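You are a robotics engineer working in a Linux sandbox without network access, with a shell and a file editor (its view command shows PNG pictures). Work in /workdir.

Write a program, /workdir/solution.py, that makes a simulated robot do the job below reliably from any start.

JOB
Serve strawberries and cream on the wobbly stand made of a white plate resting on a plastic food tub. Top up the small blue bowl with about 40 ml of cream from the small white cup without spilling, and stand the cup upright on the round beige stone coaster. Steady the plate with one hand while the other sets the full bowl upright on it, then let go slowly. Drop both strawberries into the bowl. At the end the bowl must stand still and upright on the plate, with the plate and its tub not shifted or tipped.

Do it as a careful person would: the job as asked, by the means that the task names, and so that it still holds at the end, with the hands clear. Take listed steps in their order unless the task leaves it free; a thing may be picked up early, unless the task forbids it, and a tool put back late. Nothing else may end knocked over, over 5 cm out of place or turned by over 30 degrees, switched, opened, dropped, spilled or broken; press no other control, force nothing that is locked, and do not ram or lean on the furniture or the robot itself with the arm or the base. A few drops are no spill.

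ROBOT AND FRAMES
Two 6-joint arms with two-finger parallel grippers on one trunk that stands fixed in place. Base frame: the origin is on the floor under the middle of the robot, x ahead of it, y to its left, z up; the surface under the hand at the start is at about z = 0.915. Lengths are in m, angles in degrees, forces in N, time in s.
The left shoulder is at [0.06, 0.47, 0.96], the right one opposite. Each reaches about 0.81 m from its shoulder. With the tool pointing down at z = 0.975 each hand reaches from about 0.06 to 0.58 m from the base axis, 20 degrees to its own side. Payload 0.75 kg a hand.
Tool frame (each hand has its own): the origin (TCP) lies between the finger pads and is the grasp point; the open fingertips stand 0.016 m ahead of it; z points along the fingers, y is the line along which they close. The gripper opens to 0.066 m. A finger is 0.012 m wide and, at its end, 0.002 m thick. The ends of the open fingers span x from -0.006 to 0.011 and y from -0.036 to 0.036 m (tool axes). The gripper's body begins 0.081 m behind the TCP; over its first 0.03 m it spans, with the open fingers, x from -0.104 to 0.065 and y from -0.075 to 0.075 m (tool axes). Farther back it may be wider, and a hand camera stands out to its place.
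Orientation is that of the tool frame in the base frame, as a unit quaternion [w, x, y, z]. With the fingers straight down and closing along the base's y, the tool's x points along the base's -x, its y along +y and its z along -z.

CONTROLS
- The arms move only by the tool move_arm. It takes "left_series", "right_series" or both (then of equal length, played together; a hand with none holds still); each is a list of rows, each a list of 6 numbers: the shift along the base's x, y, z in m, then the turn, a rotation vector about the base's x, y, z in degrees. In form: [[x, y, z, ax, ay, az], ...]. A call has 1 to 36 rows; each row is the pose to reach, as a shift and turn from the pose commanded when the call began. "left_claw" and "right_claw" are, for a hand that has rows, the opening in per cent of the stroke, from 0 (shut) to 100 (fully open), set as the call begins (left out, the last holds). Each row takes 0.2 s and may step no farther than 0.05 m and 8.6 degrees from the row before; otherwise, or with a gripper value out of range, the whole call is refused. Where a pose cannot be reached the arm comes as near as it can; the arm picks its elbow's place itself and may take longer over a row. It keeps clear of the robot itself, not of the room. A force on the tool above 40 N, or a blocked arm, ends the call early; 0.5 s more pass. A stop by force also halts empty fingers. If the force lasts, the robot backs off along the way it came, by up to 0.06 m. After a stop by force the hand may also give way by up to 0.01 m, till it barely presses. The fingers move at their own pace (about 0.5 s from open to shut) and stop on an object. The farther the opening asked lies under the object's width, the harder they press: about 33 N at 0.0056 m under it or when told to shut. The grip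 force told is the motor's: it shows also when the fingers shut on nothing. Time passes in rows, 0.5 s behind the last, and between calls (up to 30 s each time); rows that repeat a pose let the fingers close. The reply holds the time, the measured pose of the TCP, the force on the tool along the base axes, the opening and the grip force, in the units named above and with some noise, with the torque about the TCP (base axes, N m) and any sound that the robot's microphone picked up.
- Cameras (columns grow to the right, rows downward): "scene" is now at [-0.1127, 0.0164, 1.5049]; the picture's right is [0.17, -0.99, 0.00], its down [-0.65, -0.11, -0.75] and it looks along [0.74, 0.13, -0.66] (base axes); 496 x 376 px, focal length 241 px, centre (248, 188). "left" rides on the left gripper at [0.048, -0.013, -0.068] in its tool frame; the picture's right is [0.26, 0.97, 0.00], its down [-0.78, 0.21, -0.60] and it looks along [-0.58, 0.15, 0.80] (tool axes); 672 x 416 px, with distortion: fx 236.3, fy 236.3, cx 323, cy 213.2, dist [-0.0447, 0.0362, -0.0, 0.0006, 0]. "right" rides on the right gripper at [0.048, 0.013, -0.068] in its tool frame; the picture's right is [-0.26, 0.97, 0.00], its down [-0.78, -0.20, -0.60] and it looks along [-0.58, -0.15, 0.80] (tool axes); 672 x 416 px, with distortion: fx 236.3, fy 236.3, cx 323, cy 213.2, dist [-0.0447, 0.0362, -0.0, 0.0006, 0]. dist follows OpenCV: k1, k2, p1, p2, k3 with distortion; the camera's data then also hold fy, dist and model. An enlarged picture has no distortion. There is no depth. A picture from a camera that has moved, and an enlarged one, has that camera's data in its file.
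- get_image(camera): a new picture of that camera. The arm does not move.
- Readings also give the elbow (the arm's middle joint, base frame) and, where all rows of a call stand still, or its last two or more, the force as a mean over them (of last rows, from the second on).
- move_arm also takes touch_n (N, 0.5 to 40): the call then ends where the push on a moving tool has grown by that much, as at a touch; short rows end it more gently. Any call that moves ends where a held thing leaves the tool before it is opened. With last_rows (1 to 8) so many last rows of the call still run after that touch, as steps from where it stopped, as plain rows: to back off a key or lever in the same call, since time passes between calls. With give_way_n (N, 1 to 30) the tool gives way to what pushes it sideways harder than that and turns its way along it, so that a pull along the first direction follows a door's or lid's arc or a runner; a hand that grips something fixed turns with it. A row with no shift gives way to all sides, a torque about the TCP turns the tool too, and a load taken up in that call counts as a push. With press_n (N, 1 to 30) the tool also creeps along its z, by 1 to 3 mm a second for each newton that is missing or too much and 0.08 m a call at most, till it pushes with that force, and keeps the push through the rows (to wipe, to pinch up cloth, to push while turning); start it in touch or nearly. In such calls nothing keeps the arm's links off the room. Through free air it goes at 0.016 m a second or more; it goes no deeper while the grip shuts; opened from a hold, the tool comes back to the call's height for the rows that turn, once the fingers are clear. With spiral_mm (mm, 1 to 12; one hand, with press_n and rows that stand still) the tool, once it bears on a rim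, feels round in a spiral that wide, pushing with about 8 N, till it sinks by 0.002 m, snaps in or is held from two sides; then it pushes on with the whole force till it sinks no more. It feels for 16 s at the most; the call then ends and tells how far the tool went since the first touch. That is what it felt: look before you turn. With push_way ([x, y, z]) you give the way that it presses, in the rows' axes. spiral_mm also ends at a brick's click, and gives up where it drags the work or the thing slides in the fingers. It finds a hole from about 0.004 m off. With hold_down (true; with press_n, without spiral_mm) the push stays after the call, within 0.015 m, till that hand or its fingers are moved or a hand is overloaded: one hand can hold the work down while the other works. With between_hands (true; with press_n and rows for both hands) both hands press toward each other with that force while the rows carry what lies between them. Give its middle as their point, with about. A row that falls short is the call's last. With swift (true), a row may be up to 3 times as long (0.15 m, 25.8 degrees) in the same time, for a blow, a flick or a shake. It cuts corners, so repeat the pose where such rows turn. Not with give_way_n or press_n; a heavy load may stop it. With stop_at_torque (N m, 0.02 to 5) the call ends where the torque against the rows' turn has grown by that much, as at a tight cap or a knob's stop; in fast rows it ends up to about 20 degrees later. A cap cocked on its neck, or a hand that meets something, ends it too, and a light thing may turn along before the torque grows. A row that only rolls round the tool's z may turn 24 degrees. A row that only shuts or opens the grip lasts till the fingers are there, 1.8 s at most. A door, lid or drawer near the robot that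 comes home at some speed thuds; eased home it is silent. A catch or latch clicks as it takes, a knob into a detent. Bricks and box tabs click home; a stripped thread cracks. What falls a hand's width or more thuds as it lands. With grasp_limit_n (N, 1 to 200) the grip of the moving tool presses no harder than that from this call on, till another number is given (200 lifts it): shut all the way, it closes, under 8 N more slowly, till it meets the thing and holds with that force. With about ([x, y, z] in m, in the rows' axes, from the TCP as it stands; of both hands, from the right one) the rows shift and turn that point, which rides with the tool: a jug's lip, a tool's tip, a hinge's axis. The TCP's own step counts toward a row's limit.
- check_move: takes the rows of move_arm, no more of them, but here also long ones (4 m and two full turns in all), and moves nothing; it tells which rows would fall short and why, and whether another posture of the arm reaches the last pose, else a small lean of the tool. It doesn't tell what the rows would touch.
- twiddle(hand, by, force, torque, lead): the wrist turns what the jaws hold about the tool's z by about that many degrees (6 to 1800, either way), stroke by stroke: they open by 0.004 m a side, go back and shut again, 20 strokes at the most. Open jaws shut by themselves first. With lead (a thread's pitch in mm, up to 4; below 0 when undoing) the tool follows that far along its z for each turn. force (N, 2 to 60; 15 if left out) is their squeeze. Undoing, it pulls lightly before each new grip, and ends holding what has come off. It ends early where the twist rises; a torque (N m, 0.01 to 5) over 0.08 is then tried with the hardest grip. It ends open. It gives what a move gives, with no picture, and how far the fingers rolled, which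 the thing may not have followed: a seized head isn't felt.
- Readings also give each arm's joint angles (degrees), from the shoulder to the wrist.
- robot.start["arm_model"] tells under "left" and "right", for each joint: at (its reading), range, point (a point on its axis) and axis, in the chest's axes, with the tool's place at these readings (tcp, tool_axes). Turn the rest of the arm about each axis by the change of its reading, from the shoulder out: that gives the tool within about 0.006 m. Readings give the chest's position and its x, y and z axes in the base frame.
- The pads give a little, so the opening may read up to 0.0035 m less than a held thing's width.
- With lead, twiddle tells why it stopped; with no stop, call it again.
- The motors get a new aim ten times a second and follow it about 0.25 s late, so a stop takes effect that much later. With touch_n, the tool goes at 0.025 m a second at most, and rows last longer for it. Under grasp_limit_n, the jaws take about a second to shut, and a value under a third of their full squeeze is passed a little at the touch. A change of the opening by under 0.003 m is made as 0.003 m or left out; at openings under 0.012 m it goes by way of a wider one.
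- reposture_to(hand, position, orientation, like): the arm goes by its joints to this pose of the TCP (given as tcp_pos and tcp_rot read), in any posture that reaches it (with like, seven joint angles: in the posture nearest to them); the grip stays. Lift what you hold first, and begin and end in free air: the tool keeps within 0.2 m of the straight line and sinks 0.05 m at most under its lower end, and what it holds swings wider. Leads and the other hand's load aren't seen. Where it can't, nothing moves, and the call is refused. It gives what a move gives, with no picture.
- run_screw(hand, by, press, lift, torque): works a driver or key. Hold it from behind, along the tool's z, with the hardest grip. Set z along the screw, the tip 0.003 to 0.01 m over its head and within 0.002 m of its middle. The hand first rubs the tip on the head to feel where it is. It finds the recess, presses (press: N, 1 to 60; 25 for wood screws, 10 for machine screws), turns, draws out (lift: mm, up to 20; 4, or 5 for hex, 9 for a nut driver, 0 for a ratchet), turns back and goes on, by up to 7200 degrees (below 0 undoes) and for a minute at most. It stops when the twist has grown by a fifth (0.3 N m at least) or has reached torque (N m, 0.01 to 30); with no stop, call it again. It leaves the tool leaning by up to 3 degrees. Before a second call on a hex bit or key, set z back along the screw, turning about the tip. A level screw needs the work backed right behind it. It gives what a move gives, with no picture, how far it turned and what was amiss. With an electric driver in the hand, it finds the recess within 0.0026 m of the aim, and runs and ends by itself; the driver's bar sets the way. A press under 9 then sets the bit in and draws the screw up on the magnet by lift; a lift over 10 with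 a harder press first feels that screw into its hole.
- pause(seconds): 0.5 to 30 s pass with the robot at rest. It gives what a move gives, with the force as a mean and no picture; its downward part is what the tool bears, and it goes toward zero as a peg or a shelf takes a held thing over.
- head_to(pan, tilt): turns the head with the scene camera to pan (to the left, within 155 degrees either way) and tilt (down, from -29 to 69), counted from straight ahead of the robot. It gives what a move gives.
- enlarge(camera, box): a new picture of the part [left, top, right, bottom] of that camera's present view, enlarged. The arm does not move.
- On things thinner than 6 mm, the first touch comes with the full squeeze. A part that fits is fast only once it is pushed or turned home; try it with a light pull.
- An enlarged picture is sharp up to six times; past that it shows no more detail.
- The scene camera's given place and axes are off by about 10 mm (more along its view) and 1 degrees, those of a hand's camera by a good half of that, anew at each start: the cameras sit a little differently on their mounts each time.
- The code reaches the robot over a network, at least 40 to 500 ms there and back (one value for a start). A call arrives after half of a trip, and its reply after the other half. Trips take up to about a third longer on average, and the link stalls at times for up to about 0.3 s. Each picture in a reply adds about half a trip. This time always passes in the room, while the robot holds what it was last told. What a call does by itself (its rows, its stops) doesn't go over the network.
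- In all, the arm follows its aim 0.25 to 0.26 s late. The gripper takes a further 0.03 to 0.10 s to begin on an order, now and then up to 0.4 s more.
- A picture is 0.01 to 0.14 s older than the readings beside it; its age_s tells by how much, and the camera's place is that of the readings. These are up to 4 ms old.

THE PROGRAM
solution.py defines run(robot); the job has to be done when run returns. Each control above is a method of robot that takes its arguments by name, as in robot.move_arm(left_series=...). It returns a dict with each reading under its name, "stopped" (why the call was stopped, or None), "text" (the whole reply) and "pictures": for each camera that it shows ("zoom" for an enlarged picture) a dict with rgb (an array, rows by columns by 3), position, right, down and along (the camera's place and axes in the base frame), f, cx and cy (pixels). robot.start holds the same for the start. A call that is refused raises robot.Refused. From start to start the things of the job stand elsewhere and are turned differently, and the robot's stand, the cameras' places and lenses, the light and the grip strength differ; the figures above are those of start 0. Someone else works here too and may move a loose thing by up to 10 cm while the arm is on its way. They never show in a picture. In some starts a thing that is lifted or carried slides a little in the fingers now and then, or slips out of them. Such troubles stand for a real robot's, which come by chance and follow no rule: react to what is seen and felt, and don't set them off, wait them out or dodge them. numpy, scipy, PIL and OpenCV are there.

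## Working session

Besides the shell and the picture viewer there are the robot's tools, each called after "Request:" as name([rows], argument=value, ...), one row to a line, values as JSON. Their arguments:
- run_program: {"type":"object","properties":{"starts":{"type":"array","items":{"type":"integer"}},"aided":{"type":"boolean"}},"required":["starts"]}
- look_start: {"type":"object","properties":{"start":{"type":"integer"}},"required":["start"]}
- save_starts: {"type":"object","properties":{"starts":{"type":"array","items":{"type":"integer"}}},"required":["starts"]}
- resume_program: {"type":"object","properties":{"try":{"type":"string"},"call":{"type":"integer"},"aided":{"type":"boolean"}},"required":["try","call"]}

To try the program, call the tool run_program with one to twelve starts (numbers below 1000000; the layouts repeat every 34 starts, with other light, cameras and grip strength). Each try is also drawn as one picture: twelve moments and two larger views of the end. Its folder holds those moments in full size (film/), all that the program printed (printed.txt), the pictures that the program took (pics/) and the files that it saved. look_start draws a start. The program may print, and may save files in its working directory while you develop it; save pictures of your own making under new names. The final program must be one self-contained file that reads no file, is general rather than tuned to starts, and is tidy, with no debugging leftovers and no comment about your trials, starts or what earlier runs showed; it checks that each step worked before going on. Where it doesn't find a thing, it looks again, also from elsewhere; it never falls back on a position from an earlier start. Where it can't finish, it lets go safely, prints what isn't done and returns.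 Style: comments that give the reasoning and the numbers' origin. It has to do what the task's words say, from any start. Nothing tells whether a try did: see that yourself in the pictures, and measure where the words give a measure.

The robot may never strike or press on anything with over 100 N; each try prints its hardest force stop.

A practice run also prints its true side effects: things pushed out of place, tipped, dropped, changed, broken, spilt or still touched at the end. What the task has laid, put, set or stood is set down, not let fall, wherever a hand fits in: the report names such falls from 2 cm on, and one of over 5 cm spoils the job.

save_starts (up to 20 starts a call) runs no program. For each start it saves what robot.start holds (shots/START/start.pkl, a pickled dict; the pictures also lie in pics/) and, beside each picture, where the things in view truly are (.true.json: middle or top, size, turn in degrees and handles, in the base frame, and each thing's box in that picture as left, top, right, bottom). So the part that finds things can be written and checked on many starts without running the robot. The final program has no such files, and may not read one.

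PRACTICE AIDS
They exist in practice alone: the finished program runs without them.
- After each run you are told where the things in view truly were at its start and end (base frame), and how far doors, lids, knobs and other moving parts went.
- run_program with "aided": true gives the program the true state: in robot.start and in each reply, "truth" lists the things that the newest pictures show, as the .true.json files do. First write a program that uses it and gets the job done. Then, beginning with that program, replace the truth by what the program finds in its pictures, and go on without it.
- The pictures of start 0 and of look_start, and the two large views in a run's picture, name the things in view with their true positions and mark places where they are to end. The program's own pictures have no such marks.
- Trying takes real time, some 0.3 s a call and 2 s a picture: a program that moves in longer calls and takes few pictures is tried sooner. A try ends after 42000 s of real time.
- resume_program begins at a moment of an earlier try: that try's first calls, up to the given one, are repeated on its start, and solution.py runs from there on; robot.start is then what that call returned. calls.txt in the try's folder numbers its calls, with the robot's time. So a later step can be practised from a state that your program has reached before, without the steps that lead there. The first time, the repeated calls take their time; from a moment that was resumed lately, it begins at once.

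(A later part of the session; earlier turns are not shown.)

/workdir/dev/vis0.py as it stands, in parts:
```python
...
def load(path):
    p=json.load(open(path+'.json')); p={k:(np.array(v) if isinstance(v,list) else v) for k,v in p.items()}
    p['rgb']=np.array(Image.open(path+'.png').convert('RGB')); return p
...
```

```bash
cd /workdir && cat solution.py && cat dev/vis0.py && cat dev/v1.py && cat sheet.py && cat dev/m4.py && cat dev/m5.py
```

```text
import numpy as np, pickle, json
from scipy.spatial.transform import Rotation as Rot
SH={'left':np.array([0.06,0.47,0.96]),'right':np.array([0.06,-0.47,0.96])}
L1=np.hypot(0.3,0.05955); A1=np.arctan2(0.05955,0.3); L2=0.3; L3=0.1997
def Rz(a): c,s=np.cos(a),np.sin(a); return np.array([[c,-s,0],[s,c,0],[0,0,1.]])
def Ry(a): c,s=np.cos(a),np.sin(a); return np.array([[c,0,s],[0,1.,0],[-s,0,c]])
def Rx(a): c,s=np.cos(a),np.sin(a); return np.array([[1.,0,0],[0,c,-s],[0,s,c]])
def fk(side,q):
    R1=Rz(q[0]); e=SH[side]+R1@Ry(q[1]+A1)@[0,0,L1]
    R3=R1@Ry(q[1]+q[2]); w=e+R3[:,2]*L2
    R=R3@Rz(q[3])@Ry(q[4])@Rz(q[5])
    return w+R[:,2]*L3,R
def ik(side,p,R):
    w=np.array(p)-R[:,2]*L3-SH[side]
    q0=np.arctan2(w[1],w[0]); r=np.hypot(w[0],w[1]); d=np.linalg.norm(w)
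    c=(d*d-L1*L1-L2*L2)/(2*L1*L2)
    if abs(c)>1: return None
    b=np.arccos(c); q1=np.arctan2(r,w[2])-np.arctan2(L2*np.sin(b),L1+L2*np.cos(b))-A1; q2=b+A1
    M=(Rz(q0)@Ry(q1+q2)).T@R
    q4=np.arccos(np.clip(M[2,2],-1,1)); q3=np.arctan2(M[1,2],M[0,2]); q5=np.arctan2(M[2,1],-M[2,0])
    return np.array([q0,q1,q2,q3,q4,q5])
def readq(r,side):
    a=np.radians(r[side+'_joint angles']); q=a[[0,1,3,4,5,6]]
    return q*([-1,1,1,-1,1,-1] if side=='left' else 1)
def pose(r,side):
    w,x,y,z=r[side+'_tcp_rot']; return np.array(r[side+'_tcp_pos']),Rot.from_quat([x,y,z,w]).as_matrix()
def quat(R): x,y,z,w=Rot.from_matrix(R).as_quat(); return [w,x,y,z]
def tool(az,pitch,roll=0):
    return Rz(np.radians(az))@Ry(np.radians(90+pitch))@Rz(np.radians(roll))
class Arm:
    def __init__(s,robot,side,r):
        s.robot=robot; s.side=side; s.p,s.R=pose(r,side); s.r=r; s.log=[]
    def sync(s):
        p,R=pose(s.r,s.side)
        s.r=s.robot.reposture_to(hand=s.side,position=list(p),orientation=quat(R)); s.p,s.R=p,R
        s.note()
    def note(s):
        s.log.append(dict(p=s.p,R=s.R,r={k:v for k,v in s.r.items() if k not in('pictures','text')}))
    def rows(s,poses,**k):
        for i in range(0,len(poses),20):
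            ch=poses[i:i+20]
            rows=[list(p-s.p)+list(np.degrees(Rot.from_matrix(R@s.R.T).as_rotvec())) for p,R in ch]
            s.r=s.robot.move_arm(**{s.side+'_series':rows},**k); s.p,s.R=ch[-1]
            if s.r['stopped']: print('STOP',s.r['stopped'])
            s.note()
        return s.r
    def line(s,p,R=None,step=0.03,ang=6,hold=0,**k):
        p=np.array(p,float); R=s.R if R is None else R
        v=Rot.from_matrix(R@s.R.T).as_rotvec()
        n=int(max(1,np.ceil(np.linalg.norm(p-s.p)/step),np.ceil(np.degrees(np.linalg.norm(v))/ang)))
        return s.rows([(s.p+(p-s.p)*t,Rot.from_rotvec(v*t).as_matrix()@s.R) for t in np.arange(1,n+1)/n]+[(p,R)]*hold,**k)
    def joint(s,q,hold=0,**k):
        q0=ik(s.side,s.p,s.R); n=int(max(1,np.ceil(np.degrees(np.abs(q-q0).sum())/7)))
        return s.rows([fk(s.side,q0+(q-q0)*t) for t in np.arange(1,n+1)/n]+[fk(s.side,q)]*hold,**k)
def proj(p,P):
    d=np.atleast_2d(P)-p['position']; z=d@p['along']; x=d@p['right']/z; y=d@p['down']/z
    if 'dist' in p:
        k1,k2,p1,p2,k3=p['dist']; r2=x*x+y*y; f=1+k1*r2+k2*r2*r2+k3*r2**3
        x,y=x*f+2*p1*x*y+p2*(r2+2*x*x),y*f+p1*(r2+2*y*y)+2*p2*x*y
    return np.stack([p['cx']+p['f']*x,p['cy']+p.get('fy',p['f'])*y],-1)
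def zoom(robot,cam,pic,P,rad):
    u,v=proj(pic,P)[0]; w=pic['f']*rad/((np.array(P)-pic['position'])@pic['along'])
    H,W=pic['rgb'].shape[:2]; h=w*H/W
    return robot.enlarge(camera=cam,box=[float(max(0,u-w)),float(max(0,v-h)),float(min(W,u+w)),float(min(H,v+h))])['pictures']['zoom']
def jac(side,q):
    p,R=fk(side,q); J=np.zeros((6,6))
    for j in range(6):
        d=np.zeros(6); d[j]=1e-6; p2,R2=fk(side,q+d)
        J[:3,j]=(p2-p)/1e-6; J[3:,j]=Rot.from_matrix(R2@R.T).as_rotvec()/1e-6
    return J
def run(robot):
    L=Arm(robot,'left',robot.start); R=Arm(robot,'right',robot.start)
    T={}
    for t in robot.start['truth']: T[t['name']]=np.array(t['centre'])
    plate=T['side plate']
    for A,az in((L,20),(R,-20)):
        q=ik(A.side,A.p,A.R); q1=np.radians([0,-37,106,0,111,0]); q1[0]=q[0]; q1[5]=q[5]
        A.joint(q1); q1[0]=np.radians(az); q1[5]=0; A.joint(q1)
    robot.head_to(pan=-8,tilt=42)
    sc=robot.get_image(camera='scene')['pictures']['scene']
    zoom(robot,'scene',sc,plate,0.11)
    zoom(robot,'scene',sc,plate+[0.05,-0.2,-0.03],0.24)
    L.joint(ik('left',[0.34,0.27,1.1],tool(-35,80)))
    R.joint(np.radians([45,-37,106,0,111,0])); R.joint(ik('right',[0.29,-0.18,1.13],tool(45,80)))
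    for A in (L,R):
        for o in (100,50,15):
            A.line(A.p,hold=4,**{A.side+'_claw':o})
            p=robot.enlarge(camera=A.side,box=[183,120,463,293])['pictures']['zoom']
            print(A.side,A.r[A.side+'_gripper_width'])
    b=plate+[-0.01,0.24,-0.055]; az=np.degrees(np.arctan2(b[1]-.47,b[0]-.06)); t=tool(az,50)
    L.line(b-0.13*t[:,2],t,left_claw=100); L.line(b-0.05*t[:,2],t,hold=2)
    robot.enlarge(camera='left',box=[183,80,463,253])
    pickle.dump((L.log,R.log),open('log.pkl','wb'))
import numpy as np, cv2, json, copy
from scipy.spatial.transform import Rotation as Rot
from scipy import ndimage as ndi
from PIL import Image
def load(path):
    p=json.load(open(path+'.json')); p={k:(np.array(v) if isinstance(v,list) else v) for k,v in p.items()}
    p['rgb']=np.array(Image.open(path+'.png').convert('RGB')); return p
class View:
    def __init__(s,p):
        s.rgb=p['rgb'].astype(np.float32); s.pos=np.array(p['position'],float)
        s.axes=Rot.from_matrix(np.array([p['right'],p['down'],p['along']])).as_matrix()
        s.f=np.array([p['f'],p.get('fy',p['f'])]); s.c=np.array([p['cx'],p['cy']]); s.dist=np.array(p.get('dist',np.zeros(5)),float)
    def moved(s,x):
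        v=copy.copy(s); v.pos=s.pos+x[:3]; v.axes=s.axes@Rot.from_rotvec(x[3:6]).as_matrix().T; return v
    def project(s,P):
        d=(np.asarray(P)-s.pos)@s.axes.T; x,y=d[...,0]/d[...,2],d[...,1]/d[...,2]
        k1,k2,p1,p2,k3=s.dist; r2=x*x+y*y; g=1+r2*(k1+r2*(k2+r2*k3))
        return np.stack([x*g+2*p1*x*y+p2*(r2+2*x*x),y*g+p1*(r2+2*y*y)+2*p2*x*y],-1)*s.f+s.c-0.5
    def ray(s,uv):
        n=(np.asarray(uv,float).reshape(-1,1,2)+0.5-s.c)/s.f
        n=cv2.undistortPointsIter(n,np.eye(3),s.dist,None,None,(3,30,1e-9)).reshape(-1,2)
        return np.c_[n,np.ones(len(n))]@s.axes
    def on_plane(s,uv,val,ax=2):
        d=s.ray(uv); return s.pos+d*((val-s.pos[ax])/d[:,ax])[:,None]
def circle(c,r,z,n=72):
    a=np.arange(n)*2*np.pi/n; u=np.c_[np.cos(a),np.sin(a),0*a]; t=np.c_[-np.sin(a),np.cos(a),0*a]
    return c+u*r+[0,0,z],t,u
def outline(eye,c,prof,n=72):
    "silhouette below the rim"
    e=eye-c; rho=np.hypot(*e[:2]); ph=np.arctan2(e[1],e[0]); P=[];T=[];U=[]
    a=np.arange(n)*2*np.pi/n; prev=np.zeros(n,bool)
    for (r0,z0),(r1,z1) in zip(prof[:-1],prof[1:]):
        k=(r1-r0)/(z1-z0); lim=(r0+k*(e[2]-z0))/rho; front=np.cos(a-ph)>lim
        p,t,u=circle(c,r0,z0,n); m=front&~prev; P.append(p[m]);T.append(t[m]);U.append(u[m]-[0,0,1]); prev=front
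        if abs(lim)<1:
            for b in (ph-np.arccos(lim),ph+np.arccos(lim)):
                u=np.array([np.cos(b),np.sin(b),0]); f=np.linspace(0.1,0.9,8)[:,None]
                P.append(c+u*(r0+(r1-r0)*f)+np.array([0,0,1])*(z0+(z1-z0)*f)); T.append(np.tile(u*k+[0,0,1],(8,1))); U.append(np.tile(u-[0,0,k],(8,1)))
    return np.vstack(P),np.vstack(T),np.vstack(U)
def normals(v,P,T,U):
    uv=v.project(P); t=v.project(P+1e-4*T)-uv; n=np.c_[t[:,1],-t[:,0]]; n/=np.linalg.norm(n,axis=1,keepdims=True)
    return uv,n*np.sign(np.sum(n*(v.project(P+1e-4*U)-uv),1))[:,None]
def draw(v,pts,scale=1,cols=((0,255,0),(255,0,255),(255,255,0),(0,255,255))):
    im=cv2.resize(np.clip(v.rgb,0,255).astype(np.uint8),None,fx=scale,fy=scale,interpolation=cv2.INTER_CUBIC)
    for k,uv in enumerate(pts):
        for u in uv:
            if np.all(np.abs(u)<5000): cv2.circle(im,tuple(int(x) for x in (u+0.5)*scale),1,cols[k%4],-1)
    return im
def save(name,ims,cols):
    h=max(i.shape[0] for i in ims); w=max(i.shape[1] for i in ims); W=np.zeros((h*((len(ims)+cols-1)//cols),w*cols,3),np.uint8)
    for k,i in enumerate(ims): W[k//cols*h:k//cols*h+i.shape[0],k%cols*w:k%cols*w+i.shape[1]]=i
    Image.fromarray(W).save('/workdir/pics/'+name+'.png')
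def feats(v,sig=0.8):
    L=np.log(ndi.gaussian_filter(v.rgb,(sig,sig,0))+12)
    return dict(lum=L.mean(2),teal=L[...,2]*.5+L[...,1]*.5-L[...,0],blue=L[...,2],warm=L[...,0]+.5*L[...,1]-1.5*L[...,2],dark=ndi.minimum_filter(v.rgb.max(2),5)<60)
def samp(img,uv,order=1): return ndi.map_coordinates(img,[uv[...,1],uv[...,0]],order=order,mode='nearest')
def edges(F,key,uv,n,L,thr=0.01):
    t=np.arange(-L-1,L+1.01,0.5); tn=np.c_[-n[:,1],n[:,0]]
    pr=sum(samp(F[key],uv[:,None]+n[:,None]*t[None,:,None]+k*tn[:,None]) for k in(-1,0,1))/3
    g=(pr[:,:-2]-pr[:,2:]); t=t[1:-1]
    pk=np.zeros_like(g,bool); pk[:,1:-1]=(g[:,1:-1]>=g[:,:-2])&(g[:,1:-1]>g[:,2:])
    sc=np.where(pk,np.sqrt(np.maximum(g,0))*np.exp(-0.5*(t/(0.8*L))**2),0); i=np.clip(sc.argmax(1),1,len(t)-2); r=np.arange(len(g))
    a,b,c=g[r,i-1],g[r,i],g[r,i+1]; d=t[i]+0.5*np.clip(0.5*(a-c)/np.minimum(a-2*b+c,-1e-9),-1,1)
    H,W=F[key].shape; q=uv+n*d[:,None]
    ok=(sc.max(1)>0)&(b>thr)&(uv[:,0]>3)&(uv[:,0]<W-4)&(uv[:,1]>3)&(uv[:,1]<H-4)&~(samp(F['dark'].astype(float),q,0)>0)
    return d,ok,b
import os,pickle,json,glob,time
exec(open('p1_geom.py').read()+open('p2_vision.py').read())
import vis0
np.set_printoptions(precision=0,suppress=True,linewidth=200)
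for s in sorted(int(x) for x in os.listdir('../shots')):
    st=pickle.load(open(f'../shots/{s}/start.pkl','rb')); v=View(st['pictures']['scene'])
    th={t['name']:np.array(t['centre']) for t in json.load(open(f'../shots/{s}/pics/000_scene.true.json'))['things']}
    P=th['side plate']; o=f'{s:2d}'; t=time.time()
    for T,ps in ((PLATE,[P]),(BOWL,[th.get('meal bowl')]),(CUP,[th.get('toothpick cup')]),(COASTER,[P+[.16,-.13,0]]),(BERRY,[P+[-.01,.24,0],P+[-.04,.36,0]])):
        c=candidates(v,T,COUNTER+(TUB_HEIGHT if T is PLATE else 0))
        for p in ps:
            if p is None: continue
            d=[apart(x,p) for x in c]; o+=f' | {T.name[:3]} '+(f'#{np.argmin(d)}/{len(c)} {min(d)*1000:3.0f}' if c else 'none')
    c=television_corner(v); print(o,'| tv',None if c is None else (c-P-[0,-.309,0])[:2]*1000,f'{time.time()-t:.1f}s', 'Rin' if st['right_tcp_pos'][1]>-.4 else '')
import sys
from PIL import Image, ImageDraw
# usage: sheet.py out cols scale files...
out=sys.argv[1]; cols=int(sys.argv[2]); sc=float(sys.argv[3]); fs=sys.argv[4:]
ims=[Image.open(f).convert('RGB') for f in fs]
w=int(max(i.width for i in ims)*sc); h=int(max(i.height for i in ims)*sc)
rows=(len(ims)+cols-1)//cols
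W=Image.new('RGB',(w*cols,h*rows))
for k,(i,f) in enumerate(zip(ims,fs)):
    i=i.resize((int(i.width*sc),int(i.height*sc)),Image.LANCZOS)
    ImageDraw.Draw(i).text((3,3),f.split('/')[-1][:-4],fill=(255,255,0))
    W.paste(i,((k%cols)*w,(k//cols)*h))
W.save('/workdir/pics/'+out+'.png')
from vis0 import *
from kin0 import *
log=pickle.load(open('../runs/005_start2/log.pkl','rb'))
R5='../runs/005_start2/pics/'
def hand(w,side):
    S=[]
    for y in(-.052,-.026,0,.026,.052):
        for x in(-.012,.012): S.append([x,y,-.088,.02])
    S+=[[-.08,0,-.1,.03],[-.045,0,-.11,.022],[.048,-.013 if side=='left' else .013,-.068,.015],[0,0,-.12,.032],[0,0,-.16,.034],[0,0,-.2,.036]]
    for s in(-1,1):
        S+=[[.002,s*(w/2+.001),.011,.006],[.002,s*(w/2+.003),-.004,.009],[.0,s*(w/2+.007),-.022,.014],[-.012,s*(w/2+.012),-.045,.016],[.012,s*(w/2+.012),-.045,.016],[-.012,s*(w/2+.014),-.066,.018],[.012,s*(w/2+.014),-.066,.018]]
    return np.array(S)
def balls(side,q,w):
    p,R=fk(side,q); H=hand(w,side); H[:,:3]=p+H[:,:3]@R.T
    e=SH[side]+Rz(q[0])@Ry(q[1]+A1)@[0,0,L1]; wr=p-R[:,2]*L3
    A=[np.r_[e+(wr-e)*t,r] for t,r in((0,.055),(.15,.045),(.3,.03),(.42,.028),(.54,.028),(.66,.034),(.78,.038),(.89,.038))]
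    A+=[np.r_[SH[side]+(e-SH[side])*t,.05] for t in(.3,.55,.8)]
    return np.vstack([H,A])
ims=[]
times=[float(l.split()[1]) for l in open('../runs/005_start2/calls.txt') if 'enlarge' in l]
for n,t in zip(('079','083','088','091'),times):
    l=[l for l in log if l['r']['time']<=t][-1]
    v=View(load(R5+n+'_zoom')); v.rgb=255*(v.rgb/255)**0.5
    # shift so that strawberries agree
    im=draw(v,[v.project(np.array([[.37,.32,.933],[.4,.2,.933]])),v.project(circle(np.array([.41,-.04,.997]),.092,0)[0])],scale=1.6)
    for b in balls('left',ik('left',*pose(l['r'],'left')),.066):
        u=(v.project(b[:3])+.5)*1.6; r=1.6*v.f[0]*b[3]/np.linalg.norm(b[:3]-v.pos)
        cv2.circle(im,tuple(int(x) for x in u),int(r),(255,255,0),1)
    ims.append(im[:500])
save('a',ims,2)
from vis0 import *
from kin0 import *
import glob,os
from scipy.optimize import least_squares
np.set_printoptions(precision=1,suppress=True,linewidth=200)
def toolview(pic,r,side):
    v=View(pic); p,R=pose(r,side); v.pos=R.T@(v.pos-p); v.axes=v.axes@R; return v
D=[]
for d in sorted(glob.glob('../runs/007_start*')):
    logs=pickle.load(open(d+'/log.pkl','rb')); fs=sorted(glob.glob(d+'/pics/*zoom.png'))[2:8]
    ts=[float(l.split()[1]) for l in open(d+'/calls.txt') if 'enlarge' in l][2:8]
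    for k,side in enumerate(('left','right')):
        g=[]
        for f,t in list(zip(fs,ts))[3*k:3*k+3]:
            r=[l['r'] for l in logs[k] if l['r']['time']<=t][-1]; g.append((toolview(load(f[:-4]),r,side),r[side+'_gripper_width']))
        D.append(g)
print(D[0][0][0].pos*1000,D[1][0][0].pos*1000,D[2][0][0].pos*1000,'\n',D[0][0][0].axes*100)
for s in sorted(os.listdir('../shots')):
    st=pickle.load(open(f'../shots/{s}/start.pkl','rb'))
    for side in('left','right'): D.append([(toolview(st['pictures'][side],st,side),st[side+'_gripper_width'])])
# per finger: xa,xb,za-zb, thickness, outer slope x,y, inner slope x
def model(m,w):
    P=[];T=[];U=[]
    for k,s in enumerate((-1,1)):
        xa,xb,dz,th,ox,oy,ix,iy=m
        A=np.array([xa,s*w/2,.016+dz/2]);B=np.array([xb,s*w/2,.016-dz/2]);A2=A+[0,s*th,0]
        f=np.linspace(.001,.014,10)[:,None]
        o=np.array([ox,s*oy,-1]); i=np.array([ix,s*iy,-1])
        P+=[A2+f*o,A+(B-A)*np.linspace(.08,.92,8)[:,None],B+f*i];T+=[np.tile(o,(10,1)),np.tile(B-A,(8,1))*100,np.tile(i,(10,1))]
        U+=[np.tile([1,s*.3,.5],(10,1)),np.tile([0,-s,0],(8,1)),np.tile([0,-s,0],(10,1))]
    return np.vstack(P),np.vstack(T),np.vstack(U)

m=np.array([.0075,-.0025,0,.0015,.2,.43,-.14,0]); m0=m.copy()
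for g in D:
    for v,w in g:
        k=cv2.resize(v.rgb.max(2),None,fx=2,fy=2,interpolation=cv2.INTER_LINEAR); dark=ndi.binary_fill_holes(ndi.binary_opening(k<85,iterations=2))
        v.sd=ndi.gaussian_filter(np.where(dark,.5-ndi.distance_transform_edt(dark),ndi.distance_transform_edt(~dark)-.5),1).astype(np.float32)/2; 
def res1(i,x,m,c):
    r=np.concatenate([samp(v.sd,2*v.moved(x).project(model(m,w)[0])+.5)*236/v.f[0] for v,w in D[i][:2]])
    return np.r_[np.sign(r)*c*np.sqrt(np.log1p((r/c)**2))/.3,x[:3]/.004,x[3:]/.01]
X=np.zeros((len(D),6)); Q=np.zeros(len(D))
sc=np.array([1,1,1,1,100,100,100,100])*1e-3
for rnd in range(2):
  act=range(12) if rnd==0 else range(len(D))
  for c in (10,3,1,.5,.5,.5):
    for i in act: X[i]=least_squares(lambda x:res1(i,x*1e-3,m,c),X[i]*1e3,max_nfev=15).x*1e-3
    for it in range(4 if c<(5 if rnd==0 else .9) else 0):
        H=np.eye(8)*1e-2; b=H@((m-m0)/sc); keep=[]
        for i in act:
            r=res1(i,X[i],m,c); Q[i]=np.sqrt(np.mean(r[:-6]**2))*.3
            if c<.9 and Q[i]>1.6*np.median(Q[list(act)]) and np.median(Q[list(act)])>0: continue
            Jx=np.array([(res1(i,X[i]+e*1e-5,m,c)-res1(i,X[i]-e*1e-5,m,c))/2e-5 for e in np.eye(6)]).T; Jm=np.array([(res1(i,X[i],m+e*sc*1e-2,c)-res1(i,X[i],m-e*sc*1e-2,c))/2e-2 for e in np.eye(8)]).T
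            Pi=np.linalg.pinv(Jx); N=Jm-Jx@Pi@Jm; H+=N.T@N; b+=N.T@r; keep.append((i,Pi,Jm,r))
        dm=-np.linalg.solve(H+np.eye(8)*.5,b); m=m+dm*sc
        for i,Pi,Jm,r in keep: X[i]-=Pi@(r+Jm@dm)
  print(m*np.array([1000]*4+[100]*4))
for i in range(12): print(X[i,:3]*1000,np.degrees(X[i,3:]),Q[i].round(2))
good=Q<1.5*np.median(Q); print(good.sum(),len(Q),np.median(Q),'mean',X[good,:3].mean(0)*1000,'std',X[good,:3].std(0)*1000,np.degrees(X[good,3:].mean(0)),np.degrees(X[good,3:].std(0)))
save('a',[draw(v,[v.moved(X[i]).project(model(m,w)[0])])[50:330] for i in (2,3) for v,w in D[i][:2]],2)
```

View /workdir/start0/pics/000_scene.png

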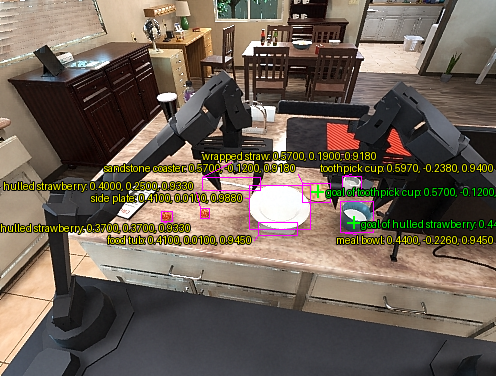

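```bash
cd /workdir && ls runs/007_start0 runs/007_start0/pics runs/006_start0/pics && cat runs/007_start0/calls.txt | cut -c1-200 | head -40; cat shots/0/pics/000_scene.true.json | head -c 3000; nproc; free -g
```

```text
runs/006_start0/pics:
000_left.json
000_left.png
000_right.json
000_right.png
000_scene.json
000_scene.png
003_right.json
003_right.png
006_right.json
006_right.png
007_zoom.json
007_zoom.png
009_right.json
009_right.png
011_right.json
011_right.png
012_zoom.json
012_zoom.png
017_right.json
017_right.png
020_right.json
020_right.png
021_zoom.json
021_zoom.png
028_left.json
028_left.png
030_scene.json
030_scene.png
031_zoom.json
031_zoom.png
032_zoom.json
032_zoom.png

runs/007_start0:
calls.txt
film
film.png
log.pkl
pics
printed.txt
solution.py

runs/007_start0/pics:
000_left.json
000_left.png
000_right.json
000_right.png
000_scene.json
000_scene.png
010_scene.json
010_scene.png
011_zoom.json
011_zoom.png
012_zoom.json
012_zoom.png
019_zoom.json
019_zoom.png
021_zoom.json
021_zoom.png
023_zoom.json
023_zoom.png
026_zoom.json
026_zoom.png
028_zoom.json
028_zoom.png
030_zoom.json
030_zoom.png
034_zoom.json
034_zoom.png
1 4.6 s move_arm
2 5.6 s move_arm
3 10.2 s move_arm
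4 14.2 s move_arm
5 18.8 s move_arm
6 20.1 s head_to
7 20.2 s get_image
8 20.4 s enlarge
9 20.5 s enlarge
10 25.0 s move_arm
11 27.6 s move_arm
12 31.0 s move_arm
13 32.6 s move_arm
14 32.7 s enlarge
15 34.5 s move_arm
16 34.6 s enlarge
17 36.5 s move_arm
18 36.6 s enlarge
19 38.2 s move_arm
20 38.3 s enlarge
21 40.2 s move_arm
22 40.3 s enlarge
23 42.2 s move_arm
24 42.3 s enlarge
25 44.1 s move_arm
26 45.7 s move_arm
27 45.8 s enlarge
{"time_s": 0.0, "things": [{"name": "toothpick cup", "centre": [0.597, -0.238, 0.94], "size": [0.06, 0.06, 0.05], "yaw": 39.0, "tilt": 0, "foot_top_z": [0.915, 0.965], "box": [342, 176, 361, 195]}, {"name": "meal bowl", "centre": [0.44, -0.226, 0.945], "size": [0.088, 0.084, 0.06], "yaw": -167.0, "tilt": 0, "foot_top_z": [0.915, 0.975], "box": [340, 201, 373, 232]}, {"name": "sandstone coaster", "centre": [0.57, -0.12, 0.918], "size": [0.099, 0.099, 0.007], "yaw": 90.0, "tilt": 0, "foot_top_z": [0.915, 0.922], "box": [302, 183, 330, 202]}, {"name": "side plate", "centre": [0.41, 0.01, 0.988], "size": [0.184, 0.184, 0.02], "yaw": 90.0, "tilt": 0, "foot_top_z": [0.978, 0.998], "box": [249, 185, 310, 229]}, {"name": "hulled strawberry", "centre": [0.37, 0.37, 0.933], "size": [0.032, 0.032, 0.036], "yaw": 90.0, "tilt": 0, "foot_top_z": [0.915, 0.951], "box": [161, 211, 172, 221]}, {"name": "hulled strawberry", "centre": [0.4, 0.25, 0.933], "size": [0.032, 0.032, 0.036], "yaw": 90.0, "tilt": 0, "foot_top_z": [0.915, 0.951], "box": [200, 208, 209, 218]}, {"name": "television power button", "centre": [0.41, -0.294, 1.005], "handles": [[0.41, -0.29, 1.005]], "moves": "slides", "axis": [0.0, -1.0, 0.0], "now": -0.0, "shut_open": [0.0, 0.002]}, {"name": "food tub", "centre": [0.41, 0.01, 0.945], "size": [0.128, 0.102, 0.059], "yaw": 90.0, "tilt": 0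, "foot_top_z": [0.915, 0.974], "box": [258, 222, 297, 235]}, {"name": "wrapped straw", "centre": [0.57, 0.19, 0.918], "size": [0.26, 0.009, 0.006], "yaw": 82.0, "tilt": 0, "foot_top_z": [0.915, 0.921], "box": [202, 177, 260, 190]}]}2
               total        used        free      shared  buff/cache   available
Mem:               3           0           3           0           0           3
Swap:              0           0           0
```

```bash
cd /workdir && python3 sheet.py a 3 1.0 runs/007_start0/pics/010_scene.png runs/007_start0/pics/011_zoom.png runs/007_start0/pics/012_zoom.png runs/007_start12/pics/010_scene.png runs/007_start12/pics/011_zoom.png runs/007_start12/pics/012_zoom.png && python3 sheet.py b 3 0.8 runs/006_start0/pics/{003_right,006_right,007_zoom,011_right,012_zoom,020_right,021_zoom,028_left,031_zoom}.png
```

```text
Traceback (most recent call last):
  File "/workdir/sheet.py", line 5, in <module>
    ims=[Image.open(f).convert('RGB') for f in fs]
         ~~~~~~~~~~^^^
FileNotFoundError: [Errno 2] No such file or directory: 'runs/007_start12/pics/010_scene.png'
```

View /workdir/pics/a.png

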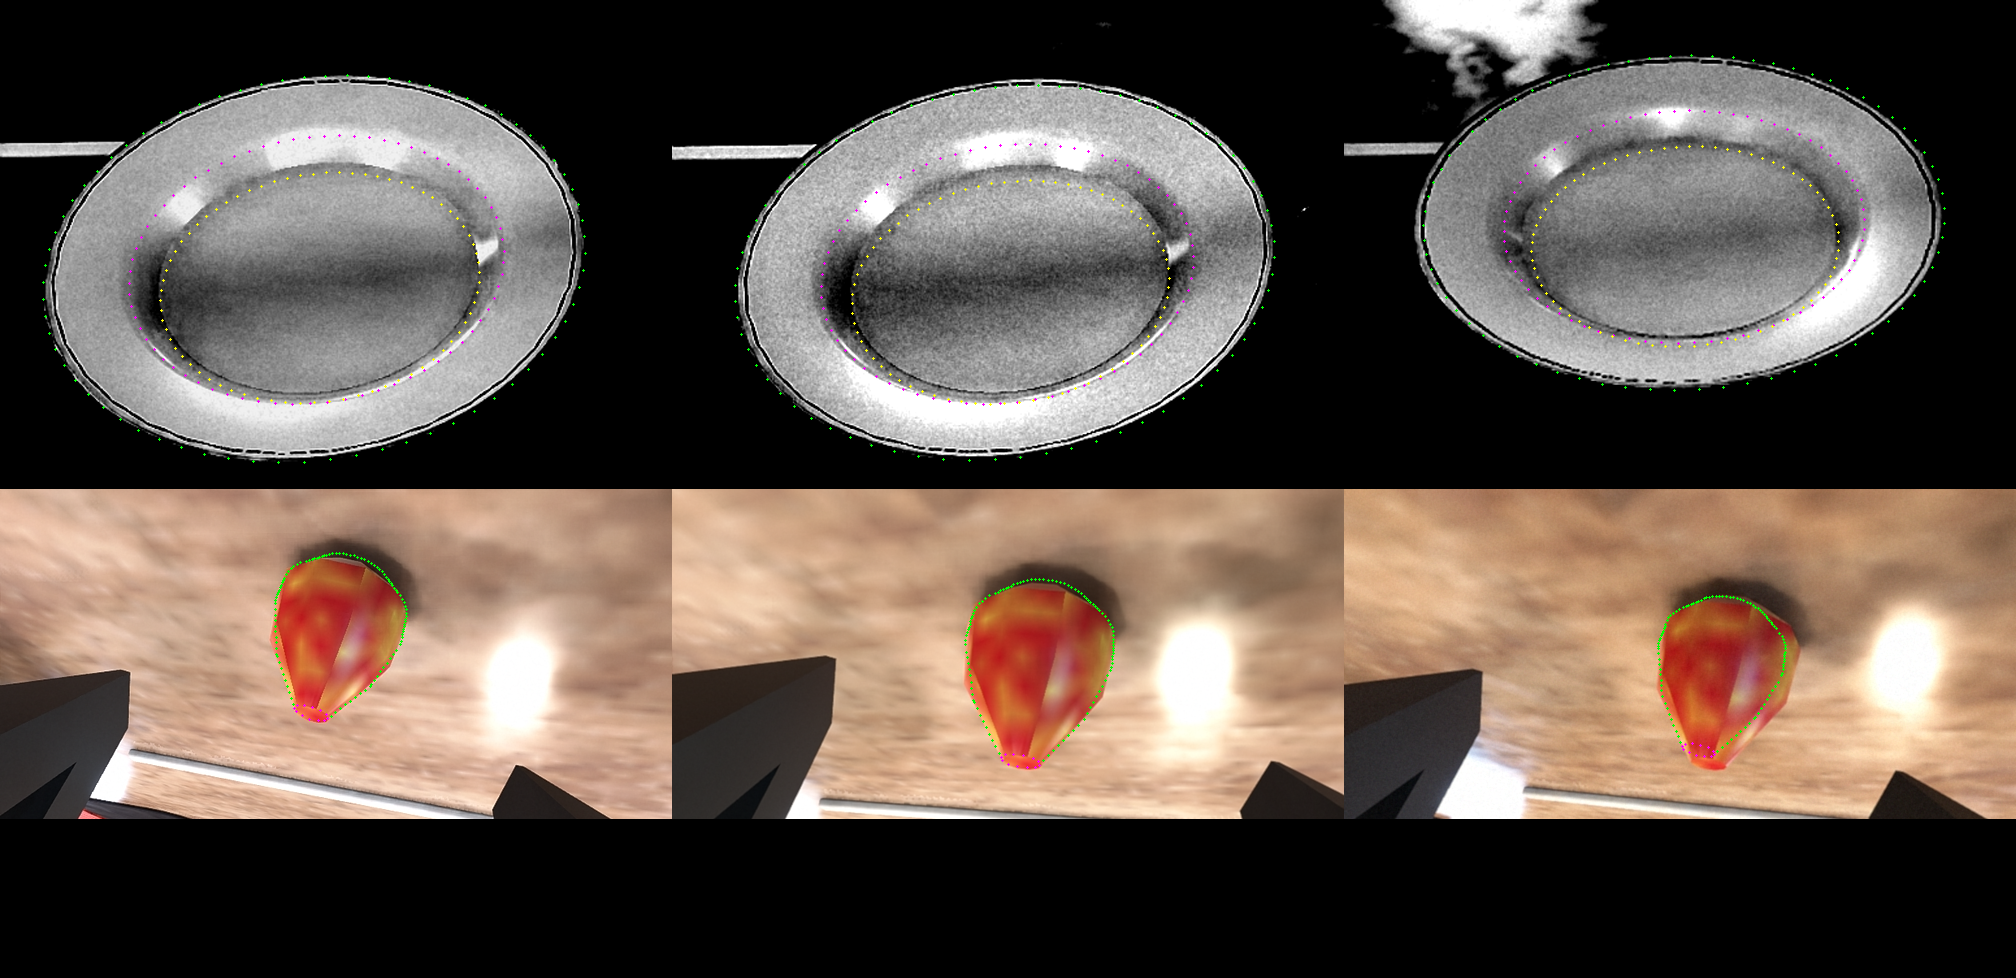

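View /workdir/pics/b.png

```text
The path /workdir/pics/b.png does not exist. Please provide a valid path.
```

```bash
cd /workdir && python3 sheet.py a 3 1.0 $(ls runs/007_start0/pics/*.png | sed -n 4,6p) $(ls runs/007_start12/pics/*.png | sed -n 4,6p) ; python3 sheet.py b 3 0.8 runs/006_start0/pics/{003_right,006_right,007_zoom,011_right,012_zoom,020_right,021_zoom,028_left,031_zoom}.png
```

```text
(no output)
```

View /workdir/pics/a.png

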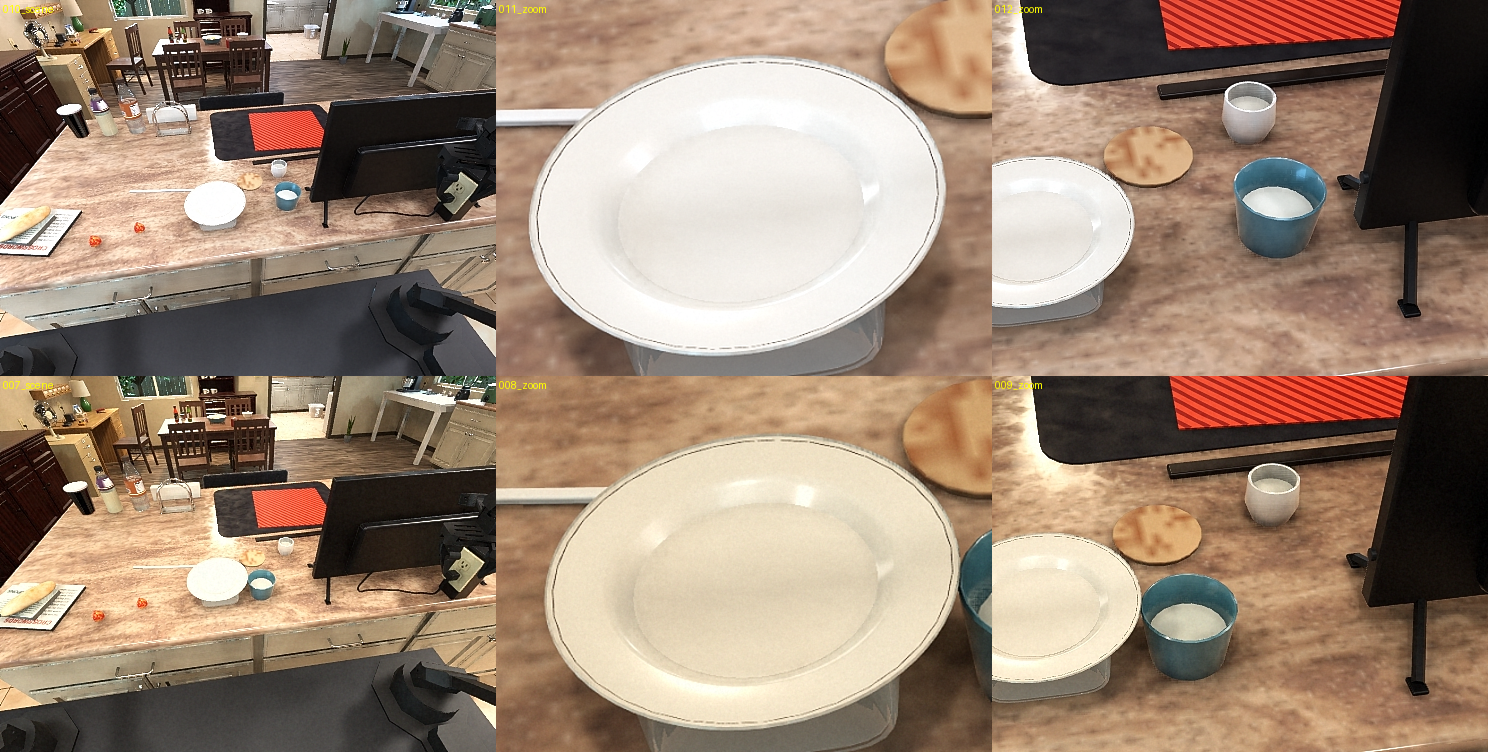

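View /workdir/pics/b.png

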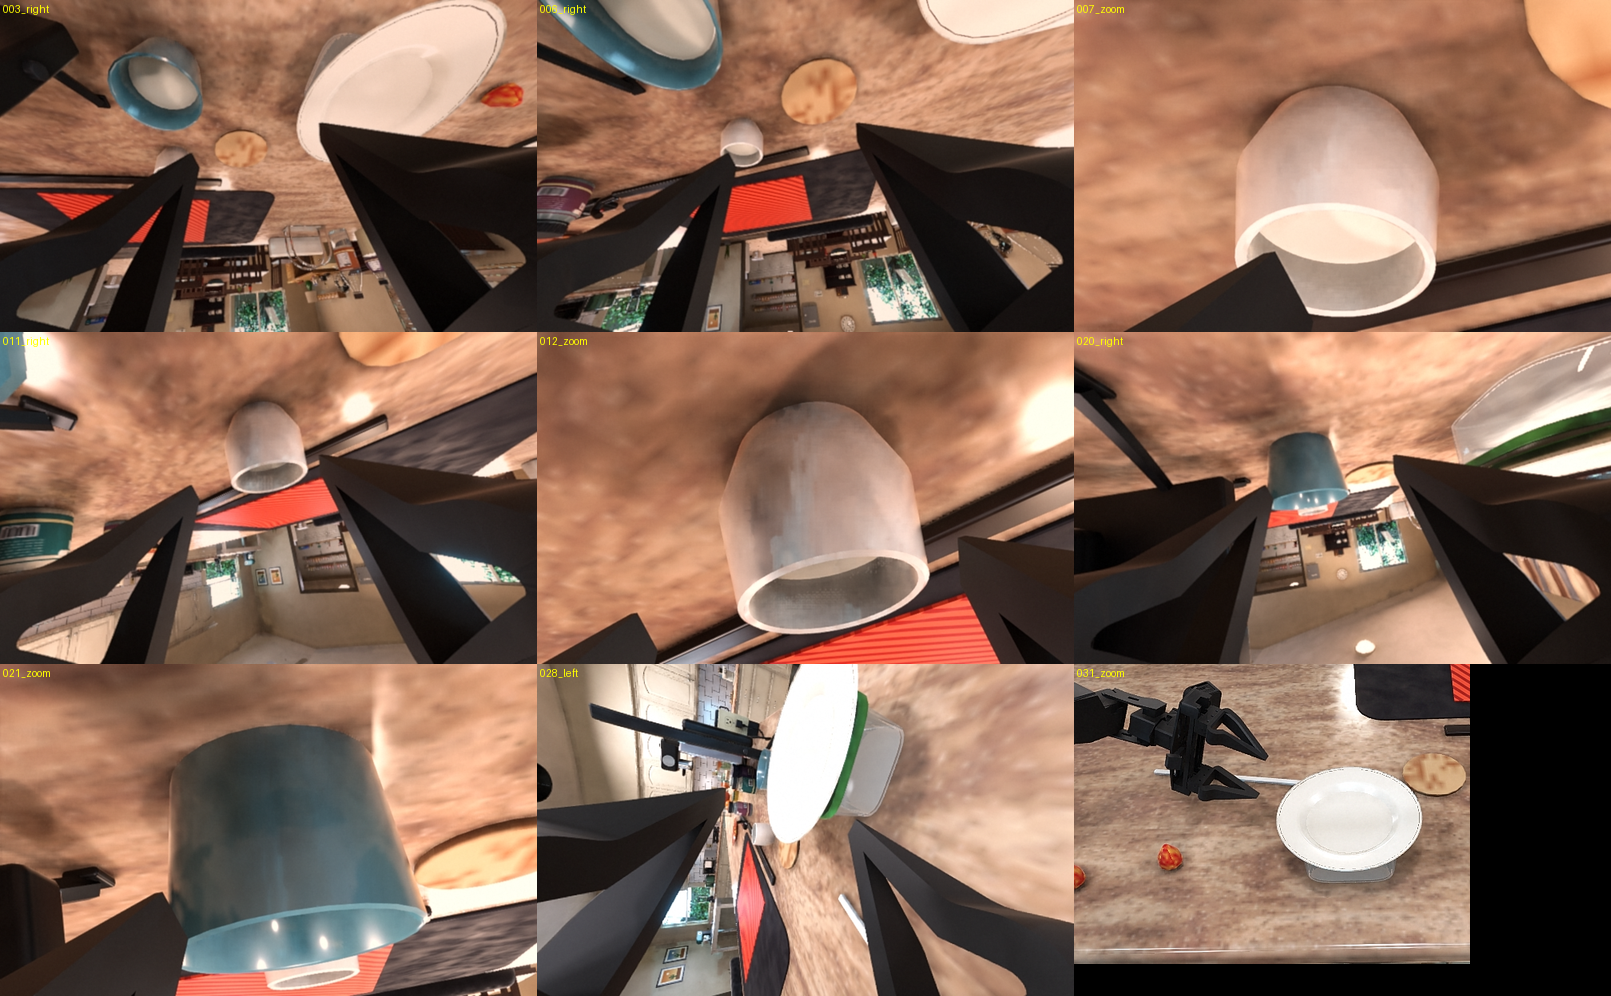

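```bash
cd /workdir && cat > dev/lay.py <<'EOF'
import os,json,pickle,numpy as np
def layouts():
    out={}
    for s in sorted(int(x) for x in os.listdir('/workdir/shots')):
        th={}
        for c in('scene','left','right'):
            f=f'/workdir/shots/{s}/pics/000_{c}.true.json'
            if os.path.exists(f):
                for t in json.load(open(f))['things']: th[t['name']]=np.array(t['centre'])
        out[s]=th
    return out
if __name__=='__main__':
    for s,th in layouts().items():
        P=th['side plate']; st=pickle.load(open(f'/workdir/shots/{s}/start.pkl','rb'))
        f=lambda n:(np.round((th[n]-P)[:2]*1000).astype(int) if n in th else None)
        print(s,P[:2],'bowl',f('meal bowl'),'cup',f('toothpick cup'),'R',np.round(st['right_tcp_pos'][:2],2),'L',np.round(st['left_tcp_pos'][:2],2))
    st=pickle.load(open(f'/workdir/shots/0/start.pkl','rb')); print([ (j['range']) for j in st['arm_model']['right']['joints']] if 'joints' in st['arm_model']['right'] else st['arm_model']['right']); print(st.keys()); print(st['pictures']['right'].keys(), st['pictures']['right']['position'], st['pictures']['right']['along'])
EOF
python3 dev/lay.py
```

```text
0 [0.41 0.01] bowl [  30 -236] cup [ 187 -248] R [ 0.26 -0.14] L [0.27 0.11]
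2 [ 0.41 -0.04] bowl [  19 -185] cup [ 175 -314] R [ 0.22 -0.69] L [0.3  0.47]
3 [0.41 0.01] bowl [  14 -166] cup [ 151 -256] R [ 0.25 -0.66] L [0.26 0.12]
4 [ 0.51 -0.09] bowl [ -11 -202] cup [ 150 -312] R [ 0.21 -0.7 ] L [0.3  0.47]
5 [ 0.51 -0.09] bowl [  37 -190] cup [ 208 -304] R [ 0.21 -0.69] L [0.3  0.47]
6 [ 0.51 -0.19] bowl [ -59 -145] cup [  94 -230] R [ 0.3 -0.3] L [0.3  0.47]
7 [ 0.51 -0.09] bowl [ -68 -220] cup [ 141 -253] R [ 0.29 -0.21] L [0.3  0.47]
8 [ 0.41 -0.09] bowl [  25 -175] cup [ 179 -317] R [ 0.27 -0.23] L [0.3  0.47]
9 [ 0.51 -0.09] bowl [ -90 -206] cup [  90 -250] R [ 0.28 -0.21] L [0.3  0.47]
10 [ 0.46 -0.04] bowl [ -82 -133] cup [ 210 -277] R [ 0.23 -0.68] L [0.3  0.47]
11 [ 0.51 -0.09] bowl [ -68 -166] cup [ 153 -274] R [ 0.21 -0.7 ] L [0.3  0.47]
12 [0.41 0.01] bowl [  -9 -134] cup [ 179 -262] R [ 0.25 -0.66] L [0.3  0.47]
13 [ 0.51 -0.09] bowl [ -91 -231] cup [ 101 -243] R [ 0.3  -0.19] L [0.3  0.47]
14 [ 0.41 -0.04] bowl [   5 -238] cup [ 188 -260] R [ 0.21 -0.69] L [0.3  0.47]
15 [0.41 0.01] bowl [ -99 -212] cup [ 195 -239] R [ 0.24 -0.67] L [0.27 0.11]
16 [0.41 0.01] bowl [-108 -130] cup [ 171 -231] R [ 0.26 -0.13] L [0.3  0.47]
17 [ 0.51 -0.09] bowl [   4 -162] cup [ 118 -236] R [ 0.21 -0.69] L [0.3  0.47]
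18 [ 0.41 -0.09] bowl [  -8 -205] cup [ 165 -289] R [ 0.29 -0.21] L [0.3  0.47]
19 [0.41 0.01] bowl [ -41 -144] cup [ 183 -273] R [ 0.25 -0.66] L [0.3  0.47]
22 [ 0.51 -0.09] bowl [ -68 -157] cup [ 103 -246] R [ 0.3  -0.19] L [0.3  0.47]
23 [ 0.41 -0.09] bowl [  22 -225] cup [ 158 -296] R [ 0.27 -0.23] L [0.3  0.47]
25 [ 0.41 -0.09] bowl [-113  -90] cup [ 187 -343] R [ 0.21 -0.7 ] L [0.3  0.47]
26 [ 0.46 -0.04] bowl [ -34 -203] cup [ 205 -246] R [ 0.22 -0.68] L [0.3  0.47]
28 [ 0.51 -0.09] bowl [ -88 -212] cup [ 172 -249] R [ 0.2 -0.7] L [0.3  0.47]
29 [0.41 0.01] bowl [   4 -159] cup [ 160 -297] R [ 0.25 -0.66] L [0.27 0.11]
30 [0.41 0.01] bowl [  16 -232] cup [ 149 -342] R [ 0.24 -0.68] L [0.3  0.47]
31 [0.41 0.01] bowl [ -64 -216] cup [ 170 -231] R [ 0.31 -0.18] L [0.3  0.47]
32 [0.41 0.01] bowl [ -29 -135] cup [ 159 -298] R [ 0.23 -0.64] L [0.3  0.47]
33 [ 0.41 -0.04] bowl [   3 -140] cup [ 198 -333] R [ 0.29 -0.2 ] L [0.3  0.47]
34 [0.41 0.01] bowl [  30 -236] cup [ 187 -248] R [ 0.29 -0.2 ] L [0.27 0.11]
35 [0.41 0.01] bowl [-105 -152] cup [ 178 -295] R [ 0.25 -0.66] L [0.26 0.12]
{'at': [59.56, 13.22, 0.0, 48.26, -0.05, 119.13, 59.41], 'range': [[-175.0, 175.0], [-104.0, 70.0], [0.0, 0.0], [2.0, 178.0], [-175.0, 175.0], [-105.0, 126.0], [-175.0, 175.0]], 'point': [[0.06, -0.47, -0.048], [0.06, -0.47, 0.0], [0.06, -0.47, 0.0], [0.1241, -0.3609, 0.2784], [0.2131, -0.2094, 0.3739], [0.2577, -0.1336, 0.4217], [0.2572, -0.1346, 0.317]], 'axis': [[0.0, 0.0, 1.0], [-0.8622, 0.5066, 0.0], [0.0, 0.0, 0.0], [-0.8622, 0.5066, 0.0], [0.4451, 0.7575, 0.4775], [-0.862, 0.5069, -0.0007], [-0.0048, -0.0095, -0.9999]], 'slides': [False, False, False, False, False, False, False], 'tcp': [0.2568, -0.1355, 0.222], 'tool_axes': [[-1.0, -0.0015, 0.004], [-0.0016, 1.0, -0.0095], [-0.004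, -0.0095, -0.9999]]}
dict_keys(['stopped', 'text', 'time', 'left_tcp_pos', 'left_tcp_rot', 'left_wrist_force', 'left_ft_torque', 'left_gripper_width', 'left_grasp_force', 'left_joint angles', 'left_elbow', 'right_tcp_pos', 'right_tcp_rot', 'right_wrist_force', 'right_ft_torque', 'right_gripper_width', 'right_grasp_force', 'right_joint angles', 'right_elbow', 'chest position', 'chest axes', 'head pan, tilt', 'pictures', 'arm_model'])
dict_keys(['position', 'right', 'down', 'along', 'f', 'cx', 'cy', 'fy', 'dist', 'model', 'age_s', 'rgb']) [ 0.2106 -0.1215  1.2504] [ 0.5743 -0.1607 -0.8028]
```

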